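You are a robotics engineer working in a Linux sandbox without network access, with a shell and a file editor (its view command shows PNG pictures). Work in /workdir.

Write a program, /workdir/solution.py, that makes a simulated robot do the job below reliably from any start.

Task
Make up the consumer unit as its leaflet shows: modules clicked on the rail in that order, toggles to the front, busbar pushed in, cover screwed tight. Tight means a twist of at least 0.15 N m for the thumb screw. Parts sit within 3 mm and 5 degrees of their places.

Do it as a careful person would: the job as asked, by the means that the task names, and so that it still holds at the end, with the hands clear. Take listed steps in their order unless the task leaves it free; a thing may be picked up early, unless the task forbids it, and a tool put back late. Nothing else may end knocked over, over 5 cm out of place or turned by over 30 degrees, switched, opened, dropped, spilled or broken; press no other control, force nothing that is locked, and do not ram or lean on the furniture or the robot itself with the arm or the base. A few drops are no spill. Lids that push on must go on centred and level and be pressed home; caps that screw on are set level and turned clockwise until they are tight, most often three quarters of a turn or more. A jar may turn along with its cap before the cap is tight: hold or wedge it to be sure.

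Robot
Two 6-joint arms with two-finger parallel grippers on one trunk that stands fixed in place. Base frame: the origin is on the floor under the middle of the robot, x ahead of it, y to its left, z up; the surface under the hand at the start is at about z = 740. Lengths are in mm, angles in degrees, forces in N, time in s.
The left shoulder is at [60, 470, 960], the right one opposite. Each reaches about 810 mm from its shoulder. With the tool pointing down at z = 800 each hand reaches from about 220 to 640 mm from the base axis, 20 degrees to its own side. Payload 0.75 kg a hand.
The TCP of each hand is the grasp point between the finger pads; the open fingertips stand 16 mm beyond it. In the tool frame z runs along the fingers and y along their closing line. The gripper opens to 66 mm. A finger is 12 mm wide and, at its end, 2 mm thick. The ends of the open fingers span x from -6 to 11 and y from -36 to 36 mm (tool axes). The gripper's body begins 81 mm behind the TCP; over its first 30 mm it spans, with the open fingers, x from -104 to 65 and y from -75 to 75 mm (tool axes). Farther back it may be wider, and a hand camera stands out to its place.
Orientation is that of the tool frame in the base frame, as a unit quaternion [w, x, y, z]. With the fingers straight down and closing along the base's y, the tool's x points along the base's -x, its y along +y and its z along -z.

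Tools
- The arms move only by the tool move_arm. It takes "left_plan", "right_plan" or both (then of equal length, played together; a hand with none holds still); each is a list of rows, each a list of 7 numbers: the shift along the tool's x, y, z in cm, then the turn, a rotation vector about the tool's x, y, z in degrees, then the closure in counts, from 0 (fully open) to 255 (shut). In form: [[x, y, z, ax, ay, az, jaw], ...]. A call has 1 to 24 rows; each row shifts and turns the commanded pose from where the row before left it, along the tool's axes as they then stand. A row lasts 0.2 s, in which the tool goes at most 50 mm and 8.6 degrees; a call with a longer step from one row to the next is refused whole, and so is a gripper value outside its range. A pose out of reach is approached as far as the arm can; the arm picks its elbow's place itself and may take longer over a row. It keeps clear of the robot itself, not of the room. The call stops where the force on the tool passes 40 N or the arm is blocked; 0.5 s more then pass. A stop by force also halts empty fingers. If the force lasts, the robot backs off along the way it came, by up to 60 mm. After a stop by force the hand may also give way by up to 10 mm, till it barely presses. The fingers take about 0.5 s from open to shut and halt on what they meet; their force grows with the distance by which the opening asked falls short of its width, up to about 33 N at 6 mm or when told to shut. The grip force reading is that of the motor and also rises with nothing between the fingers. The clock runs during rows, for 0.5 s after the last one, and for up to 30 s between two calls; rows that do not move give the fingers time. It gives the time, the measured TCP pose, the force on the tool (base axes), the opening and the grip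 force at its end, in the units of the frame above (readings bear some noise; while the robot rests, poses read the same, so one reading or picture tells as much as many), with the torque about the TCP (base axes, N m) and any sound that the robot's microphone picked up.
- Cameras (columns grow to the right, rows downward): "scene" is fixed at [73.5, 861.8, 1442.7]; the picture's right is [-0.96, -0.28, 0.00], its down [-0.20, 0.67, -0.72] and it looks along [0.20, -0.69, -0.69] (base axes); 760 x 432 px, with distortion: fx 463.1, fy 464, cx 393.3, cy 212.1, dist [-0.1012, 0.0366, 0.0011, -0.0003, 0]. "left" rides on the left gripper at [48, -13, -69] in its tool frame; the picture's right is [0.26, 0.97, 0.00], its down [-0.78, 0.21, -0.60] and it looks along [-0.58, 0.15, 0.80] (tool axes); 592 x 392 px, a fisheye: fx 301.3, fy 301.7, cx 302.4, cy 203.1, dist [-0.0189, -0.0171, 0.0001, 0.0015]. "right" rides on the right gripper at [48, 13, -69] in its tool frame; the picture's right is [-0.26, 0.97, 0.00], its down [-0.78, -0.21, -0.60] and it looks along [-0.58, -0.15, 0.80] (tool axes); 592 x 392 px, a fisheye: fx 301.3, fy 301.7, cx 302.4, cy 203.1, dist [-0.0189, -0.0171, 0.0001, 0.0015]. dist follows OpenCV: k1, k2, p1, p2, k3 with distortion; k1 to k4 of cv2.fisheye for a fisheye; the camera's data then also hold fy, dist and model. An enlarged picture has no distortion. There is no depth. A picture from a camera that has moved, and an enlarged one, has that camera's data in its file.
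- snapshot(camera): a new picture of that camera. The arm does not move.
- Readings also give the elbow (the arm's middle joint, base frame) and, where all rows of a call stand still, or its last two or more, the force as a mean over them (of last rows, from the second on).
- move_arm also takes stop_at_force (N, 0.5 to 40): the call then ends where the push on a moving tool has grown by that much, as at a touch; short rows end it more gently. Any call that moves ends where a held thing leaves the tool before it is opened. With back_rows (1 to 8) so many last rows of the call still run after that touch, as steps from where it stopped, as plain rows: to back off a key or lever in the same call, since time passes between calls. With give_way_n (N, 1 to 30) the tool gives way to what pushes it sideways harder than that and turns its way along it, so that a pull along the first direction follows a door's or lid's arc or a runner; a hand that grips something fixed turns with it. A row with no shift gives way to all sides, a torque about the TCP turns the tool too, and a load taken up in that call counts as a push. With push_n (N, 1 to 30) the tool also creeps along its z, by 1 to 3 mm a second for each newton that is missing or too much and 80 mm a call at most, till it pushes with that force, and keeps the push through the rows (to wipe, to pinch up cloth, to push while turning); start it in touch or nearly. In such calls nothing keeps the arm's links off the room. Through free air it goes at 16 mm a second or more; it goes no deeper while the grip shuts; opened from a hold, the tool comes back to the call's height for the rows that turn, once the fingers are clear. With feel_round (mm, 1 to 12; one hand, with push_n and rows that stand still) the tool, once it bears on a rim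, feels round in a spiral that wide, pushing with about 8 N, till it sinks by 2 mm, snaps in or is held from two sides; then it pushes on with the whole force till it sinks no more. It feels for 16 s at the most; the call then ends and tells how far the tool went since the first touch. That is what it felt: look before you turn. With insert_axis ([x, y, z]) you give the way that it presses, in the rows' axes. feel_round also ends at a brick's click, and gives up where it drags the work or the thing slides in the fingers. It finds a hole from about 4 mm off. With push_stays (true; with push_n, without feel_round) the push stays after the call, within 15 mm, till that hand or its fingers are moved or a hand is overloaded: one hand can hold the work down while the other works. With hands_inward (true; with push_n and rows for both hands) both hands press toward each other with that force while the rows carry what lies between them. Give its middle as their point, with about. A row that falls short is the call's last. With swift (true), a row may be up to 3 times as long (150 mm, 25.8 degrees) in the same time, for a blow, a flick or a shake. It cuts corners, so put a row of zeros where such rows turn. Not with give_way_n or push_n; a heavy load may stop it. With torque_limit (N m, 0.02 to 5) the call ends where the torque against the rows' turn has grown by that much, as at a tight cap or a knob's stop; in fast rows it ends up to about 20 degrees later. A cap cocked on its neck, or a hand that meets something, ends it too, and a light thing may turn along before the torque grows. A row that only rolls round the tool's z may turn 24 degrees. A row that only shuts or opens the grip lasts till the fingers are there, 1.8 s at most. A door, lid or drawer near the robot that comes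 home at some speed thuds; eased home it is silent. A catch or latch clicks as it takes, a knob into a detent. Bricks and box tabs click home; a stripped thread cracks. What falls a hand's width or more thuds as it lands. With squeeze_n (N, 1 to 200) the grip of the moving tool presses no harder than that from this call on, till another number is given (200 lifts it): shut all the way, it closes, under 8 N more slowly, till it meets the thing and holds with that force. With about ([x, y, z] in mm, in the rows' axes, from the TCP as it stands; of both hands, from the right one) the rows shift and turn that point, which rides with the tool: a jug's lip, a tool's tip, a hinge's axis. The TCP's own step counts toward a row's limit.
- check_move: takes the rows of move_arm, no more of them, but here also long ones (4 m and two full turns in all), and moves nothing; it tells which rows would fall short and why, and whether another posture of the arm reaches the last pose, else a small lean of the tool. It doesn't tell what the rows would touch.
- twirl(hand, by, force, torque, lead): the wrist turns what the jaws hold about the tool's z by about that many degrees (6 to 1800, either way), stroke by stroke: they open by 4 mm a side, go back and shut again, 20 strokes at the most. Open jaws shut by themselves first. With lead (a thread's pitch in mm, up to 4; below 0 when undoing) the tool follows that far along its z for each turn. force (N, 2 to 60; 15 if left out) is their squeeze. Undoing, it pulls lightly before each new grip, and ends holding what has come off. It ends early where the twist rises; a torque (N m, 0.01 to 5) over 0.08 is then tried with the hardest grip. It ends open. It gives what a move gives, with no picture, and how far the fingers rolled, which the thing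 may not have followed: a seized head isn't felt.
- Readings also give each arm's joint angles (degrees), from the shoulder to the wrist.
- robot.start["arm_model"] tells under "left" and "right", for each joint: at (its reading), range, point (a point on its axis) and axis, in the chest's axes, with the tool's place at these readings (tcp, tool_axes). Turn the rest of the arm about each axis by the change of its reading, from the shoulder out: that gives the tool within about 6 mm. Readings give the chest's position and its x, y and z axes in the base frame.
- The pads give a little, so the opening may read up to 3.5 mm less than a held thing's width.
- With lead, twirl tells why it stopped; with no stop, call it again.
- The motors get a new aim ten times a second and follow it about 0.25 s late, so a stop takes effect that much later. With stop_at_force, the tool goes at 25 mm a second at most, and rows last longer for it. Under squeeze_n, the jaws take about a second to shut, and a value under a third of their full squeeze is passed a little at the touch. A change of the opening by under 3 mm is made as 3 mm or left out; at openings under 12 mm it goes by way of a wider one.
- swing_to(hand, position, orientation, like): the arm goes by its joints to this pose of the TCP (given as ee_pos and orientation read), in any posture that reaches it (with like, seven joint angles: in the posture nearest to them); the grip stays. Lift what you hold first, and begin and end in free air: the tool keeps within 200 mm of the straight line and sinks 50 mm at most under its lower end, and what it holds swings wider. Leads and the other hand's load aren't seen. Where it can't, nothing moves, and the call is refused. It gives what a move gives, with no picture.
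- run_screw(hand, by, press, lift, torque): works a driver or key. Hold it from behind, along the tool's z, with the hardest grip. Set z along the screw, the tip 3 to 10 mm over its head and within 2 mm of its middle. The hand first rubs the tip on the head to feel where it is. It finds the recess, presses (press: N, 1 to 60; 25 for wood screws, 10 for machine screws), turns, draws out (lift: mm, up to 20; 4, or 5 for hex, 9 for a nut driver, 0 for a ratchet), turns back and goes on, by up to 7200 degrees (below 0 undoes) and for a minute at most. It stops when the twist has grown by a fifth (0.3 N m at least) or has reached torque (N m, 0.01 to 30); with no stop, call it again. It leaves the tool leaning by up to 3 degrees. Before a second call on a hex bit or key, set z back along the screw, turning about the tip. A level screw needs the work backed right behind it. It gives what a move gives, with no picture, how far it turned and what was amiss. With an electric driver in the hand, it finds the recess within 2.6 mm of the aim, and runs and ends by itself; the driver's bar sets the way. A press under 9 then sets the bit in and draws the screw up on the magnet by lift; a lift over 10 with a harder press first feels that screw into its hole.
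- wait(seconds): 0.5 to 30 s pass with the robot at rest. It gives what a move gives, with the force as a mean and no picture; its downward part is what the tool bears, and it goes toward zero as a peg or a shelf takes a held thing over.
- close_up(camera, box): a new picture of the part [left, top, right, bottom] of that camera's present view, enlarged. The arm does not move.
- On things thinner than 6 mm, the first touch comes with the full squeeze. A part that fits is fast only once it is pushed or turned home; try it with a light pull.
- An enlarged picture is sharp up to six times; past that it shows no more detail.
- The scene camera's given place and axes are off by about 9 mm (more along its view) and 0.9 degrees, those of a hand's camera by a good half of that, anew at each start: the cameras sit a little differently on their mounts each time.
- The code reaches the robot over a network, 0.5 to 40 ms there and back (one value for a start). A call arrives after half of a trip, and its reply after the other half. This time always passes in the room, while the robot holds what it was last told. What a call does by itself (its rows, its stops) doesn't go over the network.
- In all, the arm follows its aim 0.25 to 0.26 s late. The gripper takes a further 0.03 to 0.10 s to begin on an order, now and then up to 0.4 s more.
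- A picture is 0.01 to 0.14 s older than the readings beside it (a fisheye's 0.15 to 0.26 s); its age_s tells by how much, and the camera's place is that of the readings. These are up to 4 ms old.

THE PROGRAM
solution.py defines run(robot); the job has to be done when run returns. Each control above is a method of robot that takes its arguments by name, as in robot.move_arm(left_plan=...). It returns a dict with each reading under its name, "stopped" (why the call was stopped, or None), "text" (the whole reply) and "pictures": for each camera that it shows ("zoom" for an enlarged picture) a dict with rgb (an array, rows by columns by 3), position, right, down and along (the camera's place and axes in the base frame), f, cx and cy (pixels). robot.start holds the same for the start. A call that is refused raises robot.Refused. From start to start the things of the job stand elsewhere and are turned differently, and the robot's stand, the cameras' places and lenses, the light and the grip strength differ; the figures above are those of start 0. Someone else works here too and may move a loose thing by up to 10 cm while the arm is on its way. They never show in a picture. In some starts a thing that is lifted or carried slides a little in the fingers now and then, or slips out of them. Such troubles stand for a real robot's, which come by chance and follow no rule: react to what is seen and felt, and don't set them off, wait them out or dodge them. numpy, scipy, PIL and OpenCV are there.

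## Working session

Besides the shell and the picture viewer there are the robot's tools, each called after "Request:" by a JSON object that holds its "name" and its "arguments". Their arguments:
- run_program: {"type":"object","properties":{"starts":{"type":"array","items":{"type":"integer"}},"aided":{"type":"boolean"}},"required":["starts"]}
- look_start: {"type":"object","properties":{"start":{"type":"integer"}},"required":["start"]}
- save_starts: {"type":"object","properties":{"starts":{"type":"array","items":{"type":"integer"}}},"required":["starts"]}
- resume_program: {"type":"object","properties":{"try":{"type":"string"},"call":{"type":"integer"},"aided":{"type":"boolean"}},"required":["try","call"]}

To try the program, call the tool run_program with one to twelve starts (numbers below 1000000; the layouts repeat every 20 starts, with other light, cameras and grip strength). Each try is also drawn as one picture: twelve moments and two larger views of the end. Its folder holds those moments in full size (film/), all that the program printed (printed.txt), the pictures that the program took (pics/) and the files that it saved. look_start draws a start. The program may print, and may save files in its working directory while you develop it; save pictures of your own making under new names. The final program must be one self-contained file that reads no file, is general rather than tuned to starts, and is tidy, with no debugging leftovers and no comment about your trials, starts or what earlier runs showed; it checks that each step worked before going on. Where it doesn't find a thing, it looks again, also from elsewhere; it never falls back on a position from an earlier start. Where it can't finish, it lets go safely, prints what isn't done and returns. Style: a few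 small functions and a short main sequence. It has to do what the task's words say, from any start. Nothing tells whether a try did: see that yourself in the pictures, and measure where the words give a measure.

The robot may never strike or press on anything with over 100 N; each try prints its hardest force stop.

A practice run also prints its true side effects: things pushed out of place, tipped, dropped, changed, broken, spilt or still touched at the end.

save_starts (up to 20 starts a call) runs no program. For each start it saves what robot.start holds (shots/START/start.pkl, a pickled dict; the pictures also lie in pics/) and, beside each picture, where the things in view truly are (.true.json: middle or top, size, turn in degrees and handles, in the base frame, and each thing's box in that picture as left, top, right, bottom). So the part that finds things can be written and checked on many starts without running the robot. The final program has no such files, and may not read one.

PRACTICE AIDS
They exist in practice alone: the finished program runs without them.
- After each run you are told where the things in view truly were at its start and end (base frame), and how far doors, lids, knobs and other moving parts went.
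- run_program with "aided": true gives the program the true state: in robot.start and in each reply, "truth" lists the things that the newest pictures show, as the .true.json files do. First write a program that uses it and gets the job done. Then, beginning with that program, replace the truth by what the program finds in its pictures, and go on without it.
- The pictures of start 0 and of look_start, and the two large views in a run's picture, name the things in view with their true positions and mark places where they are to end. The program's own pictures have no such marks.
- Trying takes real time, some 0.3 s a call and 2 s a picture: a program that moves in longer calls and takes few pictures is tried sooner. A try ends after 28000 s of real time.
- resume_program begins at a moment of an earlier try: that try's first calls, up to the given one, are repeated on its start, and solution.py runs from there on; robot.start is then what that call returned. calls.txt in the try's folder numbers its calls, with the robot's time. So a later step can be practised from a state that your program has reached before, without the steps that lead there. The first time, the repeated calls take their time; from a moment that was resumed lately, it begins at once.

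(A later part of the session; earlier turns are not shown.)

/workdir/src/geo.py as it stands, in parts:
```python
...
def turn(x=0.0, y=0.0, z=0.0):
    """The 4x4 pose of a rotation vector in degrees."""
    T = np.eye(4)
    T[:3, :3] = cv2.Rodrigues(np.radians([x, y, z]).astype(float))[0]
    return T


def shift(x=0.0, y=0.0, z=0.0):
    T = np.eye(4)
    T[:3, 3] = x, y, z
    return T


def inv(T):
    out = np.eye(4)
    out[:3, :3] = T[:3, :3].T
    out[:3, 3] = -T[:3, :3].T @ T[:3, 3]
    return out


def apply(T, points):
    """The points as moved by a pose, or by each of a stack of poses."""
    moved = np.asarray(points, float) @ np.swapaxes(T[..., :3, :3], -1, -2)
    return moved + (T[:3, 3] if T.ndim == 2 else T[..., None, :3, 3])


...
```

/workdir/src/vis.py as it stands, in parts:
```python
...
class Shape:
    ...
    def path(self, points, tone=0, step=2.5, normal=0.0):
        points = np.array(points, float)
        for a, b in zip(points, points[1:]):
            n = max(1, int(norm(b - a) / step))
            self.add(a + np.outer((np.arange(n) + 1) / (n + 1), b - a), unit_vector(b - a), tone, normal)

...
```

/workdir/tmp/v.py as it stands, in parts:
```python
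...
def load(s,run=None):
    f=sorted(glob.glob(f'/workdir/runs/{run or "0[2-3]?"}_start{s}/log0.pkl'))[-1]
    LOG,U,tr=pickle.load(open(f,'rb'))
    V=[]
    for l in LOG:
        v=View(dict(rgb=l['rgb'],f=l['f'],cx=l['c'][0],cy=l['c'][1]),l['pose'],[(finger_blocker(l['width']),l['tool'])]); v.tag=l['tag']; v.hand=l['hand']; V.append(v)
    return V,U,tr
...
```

```bash
cd /workdir/tmp/a; python3 ../h2.py 2>&1 | cut -c1-170; cd ../../runs; for s in 25 47 28 36 49 53 24 39; do echo == $s; awk '/STEP 12/,/STEP 14/' 038_start$s/dev.log | grep -E "^( off| bear| sunk| knob|TROUBLE|TAKE|STEP)" | cut -c1-120 | head -42; done
```

```text
R 4.7 20 12 c [-0.2  1. ] hole [-3.   2.8] sum [-3.2  3.8] 1.02 knob [-2.01 -1.66] slope [-0.36 -0.18]
R 4.5 20 13 c [ 0.  -0.6] hole [-1.8  0. ] sum [-1.8 -0.6] 1.90 knob None slope [0.14 0.19]
R 4.3 20 13 c [-2.6  0.6] hole [0.6 0.4] sum [-2.  1.] 1.90 knob None slope [0.24 0.28]
R 4.9 20 13 c [-3.4  3.6] hole [-3.4 -2.6] sum [-6.8  1. ] -0.01 knob None slope [0.22 0.23]
R 4.5 24 12 c [0.  0.2] hole [-0.8 -0.4] sum [-0.8 -0.2] 5.79 knob [-1.58 -1.42] slope [-0.26 -0.23]
R 4.7 24 13 c [0.4 0.2] hole [-0.6  0.6] sum [-0.2  0.8] 8.20 knob None slope [-0.19 -0.27]
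R 4.7 25 12 c [ 0.  -0.4] hole [-1.4  0.4] sum [-1.4  0. ] 4.86 knob [-1.82 -0.3 ] slope [-0.46 -0.32]
R 4.5 25 13 c [ 0.  -0.2] hole [-0.8  0. ] sum [-0.8 -0.2] 6.40 knob [-1.13 -0.96] slope [-0.18 -0.28]
R 4.6 28 12 c [-0.2 -0.2] hole [0.2 0.6] sum [0.  0.4] 6.84 knob [0.06 0.  ] slope [-0.16 -0.23]
R 4.4 28 13 c [-1.  -0.2] hole [0.2 0.6] sum [-0.8  0.4] 8.54 knob [-0.05 -0.21] slope [-0.02 -0.31]
R 4.9 36 12 c [-0.4 -0.4] hole [-1.   1.4] sum [-1.4  1. ] 5.13 knob [-2.    0.64] slope [-0.48 -0.25]
R 4.7 36 13 c [0.6 0.4] hole [-1.   0.8] sum [-0.4  1.2] 6.47 knob None slope [-0.21 -0.15]
R 4.2 36 13 c [-1.   0.4] hole [-1.6  0.6] sum [-2.6  1. ] 3.01 knob [2.1  1.29] slope [0.23 0.16]
R 4.4 39 12 c [-0.2 -0.2] hole [-0.2  0. ] sum [-0.4 -0.2] 7.13 knob [-1.13 -1.14] slope [-0.19 -0.36]
R 4.5 39 13 c [0. 0.] hole [-0.6 -1.2] sum [-0.6 -1.2] 5.16 knob None slope [ 0.05 -0.37]
R 4.6 47 12 c [ 0.2 -0.2] hole [-0.4  1.4] sum [-0.2  1.2] 5.93 knob [-0.49  0.97] slope [-0.35 -0.27]
R 4.8 47 13 c [0.6 0.2] hole [-0.4  1.6] sum [0.2 1.8] 7.78 knob None slope [-0.25 -0.43]
R 4.6 47 13 c [-0.4  0. ] hole [0.2 1.4] sum [-0.2  1.4] 4.14 knob [0.1  1.04] slope [-0.32  0.19]
R 4.8 49 12 c [-2.  -3.6] hole [-3.6 -3.6] sum [-5.6 -7.2] -0.05 knob [-0.83 -0.52] slope [-0.12 -0.46]
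R 4.4 49 13 c [0.2 0. ] hole [-0.4 -0.8] sum [-0.2 -0.8] 5.67 knob None slope [ 0.04 -0.36]
R 4.4 49 13 c [ 0.  -0.2] hole [-0.6 -0.8] sum [-0.6 -1. ] 6.07 knob [-0.25 -2.16] slope [ 0.01 -0.34]
R 4.9 53 12 c [ 0.  -0.2] hole [1.8 1.8] sum [1.8 1.6] 8.90 knob [1.96 1.54] slope [-0.26 -0.25]
R 4.6 53 13 c [-0.4 -0.2] hole [1.6 1.8] sum [1.2 1.6] 8.91 knob [1.41 0.75] slope [-0.05 -0.35]
== 25
STEP 12 start the right screw
TAKE screw left [494.13  41.86 750.45   0.    -0.   134.6 ] tool z [ 0.18 -0.18 -0.97] (22.6, 36, 1.0, np.True_) t 1008.
 off [-0.6   0.24 40.02  0.52  0.25 -0.08]
 off [ 0.13 -0.28 22.8   0.14 -0.26 -0.01]
 bear 2 [0 9 2] [ 2.9  11.17  6.35  0.32 -0.61  0.23] [-4.7, 8.9, 10.3] snap 1031.8
 bear 2 [ 0.    0.   -0.65] [-1.98 -0.08  1.32 -0.04 -0.05  0.17] [0.6, 1.0, 12.4] snap 1037.5
 bear 2 [ 2.5   0.1  -0.65] [-2.51  0.33  0.82  0.14  0.14  0.53] [-8.3, 19.1, 8.2] snap 1039.2
 sunk 5.5
 knob [ 83.18 -72.3   58.48   0.06   0.06   0.4 ]
STEP 13 start the left screw
TAKE screw left [492.88  95.28 750.45   0.    -0.   -46.43] tool z [ 0.  0. -1.] (22.6, 36, 0.0, np.True_) t 1073.3
 off [ 0.91  0.18 44.85 -0.01 -0.1   0.15]
 off [ 0.85 -0.45 23.97  0.15 -0.04 -0.48]
 bear 2 [0 9 2] [ 0.36 10.3   7.17  0.25 -0.07  0.07] [-10.4, 10.9, 17.2] snap 1098.9
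 bear 2 [0.   0.   0.17] [-1.74 -1.1   1.85 -0.26  0.24  0.28] [-1.6, 1.9, 17.3] snap 1106.3
 sunk 5.3
 knob [-86.13 -72.96  58.25  -0.03  -0.81   0.28]
STEP 14 tighten the left screw
== 47
STEP 12 start the right screw
TAKE screw left [507.81  93.76 751.52   0.     0.   136.46] tool z [ 0.19 -0.18 -0.97] (22.6, 36, 1.0, np.True_) t 1178.
 off [-0.25  0.03 41.96  0.07  0.32  0.5 ]
 off [-0.49 -0.9  21.69  0.06 -0.    0.51]
 bear 2 [0 9 2] [ 2.06 10.12  5.89  0.05 -0.57 -0.35] [-5.5, 12.0, 11.4] popsnapsnap 1201.5
 bear 2 [ 0.    0.   -1.11] [-1.1   0.47  1.18 -0.02  0.51 -0.02] [-0.5, 4.5, 15.6] popsnapsnap 1207.2
 bear 2 [ 2.3  -0.97 -1.11] [-1.17  0.51  1.07 -0.04  0.52  0.11] [-2.4, 9.2, 13.9] popsnapsnap 1209.0
 bear 2 [ 0.97  2.3  -1.11] [-1.4  -0.25  0.23 -0.27  0.59 -0.48] [-11.6, 17.6, 13.1] popsnapsnap 1210.3
 sunk 5.7
 knob [ 84.51 -71.03  58.33   0.09  -0.06   1.04]
STEP 13 start the left screw
TAKE screw left [508.86  41.64 751.52   0.     0.   136.37] tool z [ 0.19 -0.18 -0.97] (22.6, 36, 1.0, np.True_) t 1240.
 off [ 0.69  2.59 45.68  0.23 -0.29  0.83]
 off [ 1.19 -1.3  21.26 -0.48  0.07  0.44]
 bear 2 [0 9 2] [ 3.33 12.72  7.02  0.75 -0.66 -0.4 ] [-2.8, 2.2, 17.4] popsnapsnap 1268.7
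 bear 2 [0.   0.   0.02] [ 0.95  0.63  3.42  0.31 -0.27 -0.09] [3.0, -1.5, 11.7] popsnapsnap 1274.5
 bear 2 [-2.08 -1.39  0.02] [ 0.92  0.81  3.27  0.41 -0.31 -0.1 ] [6.5, -6.9, 12.4] popsnapsnap 1276.2
 bear 2 [ 1.39 -2.08  0.02] [ 0.72  0.57  3.09  0.38 -0.22  0.03] [3.0, 1.1, 12.5] popsnapsnap 1277.9
 bear 2 [2.08 1.39 0.02] [ 1.3   0.93  2.22  0.42 -0.02 -0.06] [-7.9, 6.4, 9.6] popsnapsnap 1279.2
 bear 2 [-1.39  2.08  0.02] [ 1.22  1.2   1.79  0.16 -0.18 -0.18] [0.6, -5.8, 12.2] popsnapsnap 1280.6
 sunk 5.2
TROUBLE the screw part is not where it was 1286.1
TAKE screw left [ 285.75  246.34  829.37  -11.75  100.55 -113.77] tool z [-0.3   0.53 -0.8 ] (22.6, 36, 4.0, np.True_) t
 off [-0.83 -1.54 50.08 -0.02 -0.88 -0.29]
 off [-0.63 -0.23 19.41 -0.14  0.35  0.51]
 bear 2 [0 9 2] [ 2.16  8.96  7.24  0.04 -0.89 -0.37] [-13.0, 5.0, 22.5] popsnapsnap 1386.8
 bear 2 [0.   0.   0.24] [-0.32 -0.68  1.84 -0.29  0.19  0.47] [-6.7, 2.6, 12.1] popsnapsnap 1391.5
 sunk 5.4
 knob [-84.9  -70.96  58.51  -0.3   -0.24   0.36]
STEP 14 tighten the left screw
== 28
STEP 12 start the right screw
TAKE screw left [494.4  169.65 751.06  -0.     0.   151.79] tool z [-0. -0. -1.] (22.6, 36, 0.0, np.True_) t 873.8
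 off [-1.07  1.04 40.67  0.55  0.37 -0.81]
 off [ 1.26  0.63 23.63  0.73  0.09 -0.58]
 bear 2 [0 9 2] [-0.03  8.46  6.35 -0.09 -0.11 -0.06] [-10.3, 9.3, 14.9] snap 895.7
 bear 2 [ 0.    0.   -0.65] [ 1.34  0.56  1.26  0.07 -0.17  0.13] [-2.0, 3.5, 14.3] snap 903.2
 bear 2 [-2.31 -0.96 -0.65] [ 1.28  0.27  0.68  0.08 -0.25  0.09] [8.6, -11.6, -0.1] snap 905.0
 sunk 5.7
 knob [ 85.06 -72.    57.72   0.24  -0.17   0.44]
STEP 13 start the left screw
TAKE screw left [494.31 222.83 751.06   0.     0.   149.45] tool z [-0.  0. -1.] (22.6, 36, 0.0, np.True_) t 936.0
 off [ 1.63  0.3  43.97 -0.46  0.01 -0.16]
 off [-0.45  1.19 22.27  0.45 -0.33 -0.  ]
 bear 2 [0 9 2] [-0.34  9.25  5.81  0.19  0.04 -0.  ] [-5.9, 3.3, 20.7] snap 958.9
 bear 2 [ 0.    0.   -1.19] [ 0.14  0.72  0.45  0.15 -0.02  0.3 ] [0.2, 0.9, 15.4] snap 967.4
 sunk 5.4
 knob [-85.05 -72.21  58.71  -0.23  -0.09   0.86]
STEP 14 tighten the left screw
== 36
STEP 12 start the right screw
TAKE screw left [439.71  -4.35 748.72   0.     0.   131.3 ] tool z [ 0.17 -0.19 -0.97] (22.6, 36, 1.0, np.True_) t 1077.
 off [-1.25 -1.65 39.15  0.13  0.38 -0.42]
 off [-0.17 -0.82 22.52 -0.71 -0.5   0.94]
 bear 2 [0 9 2] [ 0.57 11.09  5.47  0.2  -0.07  0.04] [-5.6, 13.1, 8.2] snap 1099.9
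 bear 2 [ 0.    0.   -1.53] [ 1.19  0.89  1.82  0.07 -0.16  0.06] [0.3, -0.5, 11.5] snap 1107.2
 bear 2 [-2.   -1.5  -1.53] [-0.62  0.77  0.18  0.09  0.01  0.24] [5.7, -14.0, -1.3] snap 1109.0
 sunk 5.3
 knob [ 83.   -71.36  58.69  -0.28   0.01   0.51]
STEP 13 start the left screw
TAKE screw left [438.39  49.5  748.72   0.     0.   130.2 ] tool z [-0.  0. -1.] (22.6, 36, 0.0, np.True_) t 1153.0
 off [-0.04  3.5  44.68 -0.55 -0.39 -0.9 ]
 off [ 0.09 -0.77 21.54  0.92  0.04 -0.91]
 bear 2 [0 9 2] [ 3.93 11.07  5.85  0.39 -0.82 -0.03] [-0.9, -2.2, 18.6] snap 1180.7
 bear 2 [ 0.    0.   -1.15] [ 2.61  0.79  4.77  0.63 -0.6  -0.08] [2.3, -1.3, 17.4] snap 1186.4
 bear 2 [-2.39 -0.72 -1.15] [ 3.28  1.4   3.76  0.89 -0.96  0.15] [2.5, -5.2, 13.6] snap 1188.3
 bear 2 [ 0.72 -2.39 -1.15] [ 3.29  1.09  3.76  1.05 -0.84  0.06] [5.9, -4.3, 14.1] snap 1190.3
 bear 2 [ 2.39  0.72 -1.15] [ 2.85  0.49  2.49  0.34 -0.59  0.1 ] [-4.8, 4.1, 9.6] snap 1192.0
 bear 2 [-0.72  2.39 -1.15] [ 1.46  1.15  0.98  0.16 -0.55  0.09] [1.3, -7.1, 6.6] snap 1193.8
 sunk 4.9
TROUBLE the screw part is not where it was 1198.5
TAKE screw left [ 213.    205.56  819.09   17.13   96.33 -145.45] tool z [-0.29  0.41 -0.87] (22.6, 36, 4.0, np.False_) 
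 bear 3 [0 0 0] [-0.25 -2.82 -0.3  -0.35  0.1   0.03] [-12.8, 2.3, 10.8] snap 1277.8
 bear 3 [ 0  0 -3] [-0.32 -2.97 -0.68 -0.34 -0.07 -0.12] [-14.3, 1.8, 15.9] snap 1279.1
TAKE screw left [ 355.9   354.17  758.22 -110.12  -41.87   10.34] tool z [-0.6  -0.37 -0.71] (22.6, 36, 3.0, np.True_) t
 off [-3.72  2.49 43.61  0.11  0.69 -0.73]
 off [ 1.14  1.73 20.64  0.21 -0.21 -1.19]
 bear 2 [0 9 2] [ 0.17  7.27  7.58 -0.63 -0.03  0.07] [-8.6, 9.6, 16.0] snap 1316.0
 bear 2 [0.   0.   0.58] [ 0.11 -0.53  5.02  0.48 -0.12  0.32] [2.0, -2.3, 9.5] snap 1320.8
 bear 2 [-0.52  2.45  0.58] [ 0.14 -0.47  4.71  0.25 -0.26  0.47] [-10.0, 8.6, 8.2] snap 1322.5
 bear 2 [-2.45 -0.52  0.58] [-0.42 -0.97  4.23 -0.03 -0.46  0.58] [6.7, -7.4, 12.7] snap 1324.2
 bear 2 [ 0.52 -2.45  0.58] [-0.4  -1.41  4.07  0.06 -0.29  0.69] [7.8, -4.3, 11.9] snap 1326.0
 bear 2 [2.45 0.52 0.58] [-0.45 -1.9   4.38 -0.14 -0.02  0.39] [-9.4, 12.3, 8.0] snap 1327.7
 sunk 3.2
 bear 2 [0.   0.   0.58] [ 0.89  0.42  1.79 -0.03 -0.14 -0.28] [2.7, -2.7, 8.3] snap 1333.8
 sunk 5.8
 knob [-82.9  -70.71  59.61  -0.69   0.46  -0.72]
STEP 14 tighten the left screw
== 49
STEP 12 start the right screw
TAKE screw left [533.36 125.11 750.37   0.     0.   146.93] tool z [ 0.22 -0.14 -0.97] (22.6, 36, 1.0, np.True_) t 1011.
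 off [-1.52 -2.24 39.39  0.    0.22 -0.64]
 off [ 0.32  0.02 21.32  0.05 -0.23 -0.51]
 bear 2 [0 9 2] [ 2.04 11.63  7.07  0.38 -0.4   0.15] [1.4, -3.1, 18.2] snap 1035.3
 bear 2 [0.   0.   0.07] [-0.63 -0.19  1.03 -0.15  0.23  0.09] [-1.2, -0.1, 15.4] snap 1043.6
 sunk 6.0
 knob [ 84.17 -72.52  58.82   0.04   0.25  -0.63]
STEP 13 start the left screw
TAKE screw left [535.44 179.2  750.37   0.     0.   151.09] tool z [-0.  0. -1.] (22.6, 36, 0.0, np.True_) t 1082.5
 off [ 3.03 -1.56 43.56  0.1  -0.01  0.29]
 off [ 0.18 -1.75 20.86 -0.11  0.06 -0.08]
 bear 2 [0 9 2] [ 0.01 12.6   6.11  0.68 -0.28 -0.14] [-3.4, 1.7, 19.9] snap 1106.4
TROUBLE the left arm was stopped: stopped in row 8 (left hand): the force on the tool passed its limit at 40 N (the read
 off [ 0.16  0.17 47.12  0.51  0.14 -1.05]
 off [ 1.04 -0.01 22.29  0.17  0.03 -0.65]
 bear 2 [0 9 2] [-0.23  9.83  6.37  0.21 -0.14 -0.16] [-6.5, 4.2, 20.4] snap 1124.8
 bear 2 [ 0.    0.   -0.63] [-0.68 -2.23  1.49 -0.07  0.17  0.08] [-0.3, 2.3, 17.8] snap 1130.3
 bear 2 [ 0.73  2.39 -0.63] [-0.75 -3.22  0.73 -0.69  0.2  -0.01] [-21.6, 7.6, 17.1] snap 1132.0
 sunk 5.6
 knob [-85.25 -74.16  59.27  -0.03  -0.37  -0.5 ]
STEP 14 tighten the left screw
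== 53
STEP 12 start the right screw
TAKE screw left [450.96 140.9  751.19  -0.     0.   -43.49] tool z [-0. -0. -1.] (22.6, 36, 0.0, np.True_) t 926.4
 off [-1.42 -0.03 40.69  0.23  0.1  -0.08]
 off [-0.02  0.82 23.38  0.39 -0.11 -0.08]
 bear 2 [0 9 2] [-0.43  9.46  5.94 -0.17 -0.12  0.26] [-4.5, 5.9, 19.4] snap 949.9
 bear 2 [ 0.    0.   -1.06] [ 2.01  2.26  0.8   0.02 -0.07 -0.07] [2.4, -1.7, 14.6] snap 958.3
 bear 2 [-1.66 -1.87 -1.06] [ 1.73  1.94 -0.01  0.17 -0.22 -0.11] [9.5, -12.6, -1.7] snap 960.0
 sunk 6.0
 knob [ 86.96 -70.46  58.53  -0.11   0.21  -0.24]
STEP 13 start the left screw
TAKE screw left [451.52 194.79 751.19   0.     0.   -31.98] tool z [-0.  0. -1.] (22.6, 36, 0.0, np.True_) t 1003.7
 off [ 2.7  -0.03 38.44  0.06  0.34  0.26]
 off [ 0.3   2.03 22.76  0.73 -0.09  0.01]
 bear 2 [0 9 2] [-0.88  8.11  5.06 -0.17 -0.1  -0.12] [-8.9, 5.1, 21.5] snap 1027.3
 bear 2 [ 0.    0.   -1.94] [ 0.43  0.29  1.97  0.45 -0.08  0.18] [-2.4, 1.3, 26.0] snap 1033.1
 bear 2 [-2.08 -1.39 -1.94] [ 0.73  0.83  1.75  0.64 -0.18  0.28] [3.3, -4.9, 25.8] snap 1034.8
 bear 2 [ 1.39 -2.08 -1.94] [ 1.98  1.53 -0.29  0.95 -0.01  0.38] [8.7, 1.9, 4.3] snap 1036.6
 sunk 5.3
 knob [-83.59 -71.25  58.22  -0.01   0.66  -0.24]
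STEP 14 tighten the left screw
== 24
STEP 12 start the right screw
TAKE screw left [456.93  59.14 750.08   0.    -0.   -44.17] tool z [ 0.  0. -1.] (22.6, 36, 0.0, np.True_) t 964.4
 off [-2.26 -1.69 42.28  0.45  0.4   0.19]
 off [ 0.45  0.8  22.54  0.57  0.19  0.01]
 bear 2 [0 9 2] [ 1.47  9.19  7.31 -0.16 -0.4   0.15] [0.5, -0.2, 18.0] popsnapsnap 989.7
 bear 2 [0.   0.   0.31] [-0.87 -0.67  1.72 -0.02  0.23 -0.21] [0.1, -2.9, 16.6] popsnapsnap 995.4
 sunk 5.6
 knob [ 83.42 -73.42  59.14  -0.21  -0.21   1.02]
STEP 13 start the left screw
TAKE screw left [453.99 111.74 750.08   0.     0.   -39.69] tool z [-0.  0. -1.] (22.6, 36, 0.0, np.True_) t 1038.8
 off [-0.81  1.48 42.65  0.48  0.4   0.69]
 off [-0.05 -0.25 21.22  0.59  0.04  0.11]
 bear 2 [0 9 2] [ 4.49 11.48  7.46  0.56 -0.96  0.17] [-4.1, 2.5, 22.3] popsnapsnap 1063.2
 bear 2 [0.   0.   0.46] [ 2.36  1.46  3.22  0.19 -0.54  0.02] [0.8, -2.0, 11.2] popsnapsnap 1071.8
 bear 2 [-2.13 -1.31  0.46] [ 2.68  1.53  2.76  0.45 -0.51 -0.37] [7.8, -9.1, 8.5] popsnapsnap 1073.5
 bear 2 [ 1.31 -2.13  0.46] [ 3.01  0.57  2.27  0.51 -0.52 -0.64] [2.2, 1.0, 6.9] popsnapsnap 1075.2
 bear 2 [2.13 1.31 0.46] [ 2.92  0.75  1.04  0.27 -0.22 -0.59] [-5.7, 4.4, 2.3] popsnapsnap 1076.6
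 sunk 6.4
TROUBLE the screw part is not where it was 1081.7
TROUBLE no way to grip the screw part was found 1111.5
TROUBLE no way to grip the screw part was found 1160.5
TROUBLE no way to grip the screw part was found 1171.6
TROUBLE no way to grip the screw part was found 1200.6
TROUBLE no way to grip the screw part was found 1215.2
TROUBLE no way to grip the screw part was found 1244.4
== 39
STEP 12 start the right screw
TAKE screw left [434.96 206.89 751.02  -0.     0.   149.39] tool z [-0. -0. -1.] (22.6, 36, 0.0, np.True_) t 723.7
 off [-1.55 -1.33 41.02  0.14  0.29  0.08]
 off [ 0.44  0.75 22.   -0.05 -0.42 -0.57]
 bear 2 [0 9 2] [ 2.06 11.24  7.74  0.39 -0.44 -0.25] [-2.5, 0.5, 23.2] popsnapsnap 745.1
 bear 2 [0.   0.   0.74] [-0.38 -0.47  2.19 -0.3   0.04  0.26] [-0.6, -0.8, 15.3] popsnapsnap 753.3
 sunk 5.6
 knob [ 83.87 -73.14  58.74   0.38   0.12   0.19]
STEP 13 start the left screw
TAKE screw left [434.5  260.24 751.02  -0.    -0.   -30.22] tool z [ 0. -0. -1.] (22.6, 36, 0.0, np.True_) t 783.9
 off [ 2.83  0.66 44.57  0.11  0.36 -0.46]
 off [ 0.39 -1.45 22.15 -0.32  0.   -0.24]
 bear 2 [0 9 2] [ 0.44 13.49  7.08  0.84 -0.28 -0.06] [-5.0, 5.5, 29.8] popsnapsnap 806.5
 bear 2 [0.   0.   0.08] [ 0.79  2.28  5.12  0.51 -0.32 -0.31] [-3.0, 0.9, 26.5] popsnapsnap 812.2
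 bear 2 [-0.82 -2.36  0.08] [ 1.24  3.32  4.79  0.84 -0.41 -0.14] [7.0, -0.1, 21.2] popsnapsnap 814.1
 bear 2 [ 2.36 -0.82  0.08] [ 1.79  0.31  2.34  0.19 -0.11 -0.82] [0.7, 3.7, 18.9] popsnapsnap 816.1
 bear 2 [0.82 2.36 0.08] [ 1.01 -0.06  1.66 -0.03 -0.03 -0.47] [-12.0, 0.1, 15.9] popsnapsnap 817.4
 sunk 5.4
TROUBLE the screw part is not where it was 822.1
TAKE screw right [384.92 -59.85 759.86 -87.95  -3.95 -85.12] tool z [-0.    0.03 -1.  ] (13.5, 26, 9, False) t 850.2
TROUBLE the screw part is not where it was 881.6
TAKE screw left [ 382.2   -59.97  760.52  -75.73   58.11 -180.  ] tool z [ 0.26  0.   -0.97] (13.5, 26, 9, False) t 909.
TROUBLE the screw part is not where it was 941.8
TAKE screw right [375.33 -59.52 757.69 -80.66  -6.07 -82.5 ] tool z [-0.02  0.16 -0.99] (13.5, 26, 9, False) t 974.9
TROUBLE the fingers missed the screw part 1021.6
TAKE screw left [375.89 -58.2  760.37 -74.8   58.27 179.56] tool z [ 0.28 -0.   -0.96] (13.5, 26, 9, False) t 1104.3
TROUBLE the fingers missed the screw part 1144.6
TROUBLE no way to grip the screw part was found 1149.6
TAKE screw right [373.11 -59.09 760.52 -90.03   0.56 -87.41] tool z [-0.  0. -1.] (13.5, 26, 9, False) t 1179.7
TROUBLE the screw part is not where it was 1212.4
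```

```bash
cd /workdir; python3 - <<'E'
import json,glob,sys,pickle
sys.path.insert(0,'src')
from geo import *
for s in range(20):
    st=pickle.load(open(f'shots/{s}/start.pkl','rb'))
    tr={}
    for f in glob.glob(f'shots/{s}/pics/*.true.json'):
        j=json.load(open(f)); j=j if isinstance(j,list) else j.get('things',j)
        for t in j: tr[(t['name'],tuple(t['centre']))]=t
    b=[t for (n,_),t in tr.items() if 'kit board' in n][0]; B=shift(*b['centre'])@turn(z=b['yaw'])
    print(s,[(apply(inv(B),t['centre'])[:2].round(0).tolist(),t['tilt']) for (n,_),t in tr.items() if 'screw' in n])
E
```

```text
0 [([75.0, 115.0], 0), ([127.0, 140.0], 90)]
1 [([76.0, 114.0], 0), ([129.0, 114.0], 0)]
2 [([76.0, 115.0], 0), ([129.0, 114.0], 0)]
3 [([74.0, 115.0], 0), ([127.0, 115.0], 0)]
4 [([76.0, 114.0], 0), ([129.0, 115.0], 0)]
5 [([75.0, 115.0], 0), ([128.0, 115.0], 0)]
6 [([75.0, 115.0], 0), ([128.0, 115.0], 0)]
7 [([76.0, 114.0], 0), ([129.0, 115.0], 0)]
8 [([75.0, 115.0], 0), ([128.0, 115.0], 0)]
9 [([75.0, 115.0], 0), ([128.0, 115.0], 0)]
10 [([76.0, 115.0], 0), ([129.0, 115.0], 0)]
11 [([75.0, 114.0], 0), ([128.0, 114.0], 0)]
12 [([76.0, 115.0], 0), ([129.0, 115.0], 0)]
13 [([75.0, 116.0], 0), ([128.0, 116.0], 0)]
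14 [([74.0, 115.0], 0), ([159.0, 115.0], 90)]
15 [([74.0, 115.0], 0), ([127.0, 116.0], 0)]
16 [([74.0, 115.0], 0), ([127.0, 115.0], 0)]
17 [([75.0, 115.0], 0), ([128.0, 115.0], 0)]
18 [([75.0, 115.0], 0), ([128.0, 116.0], 0)]
19 [([75.0, 116.0], 0), ([128.0, 116.0], 0)]
```

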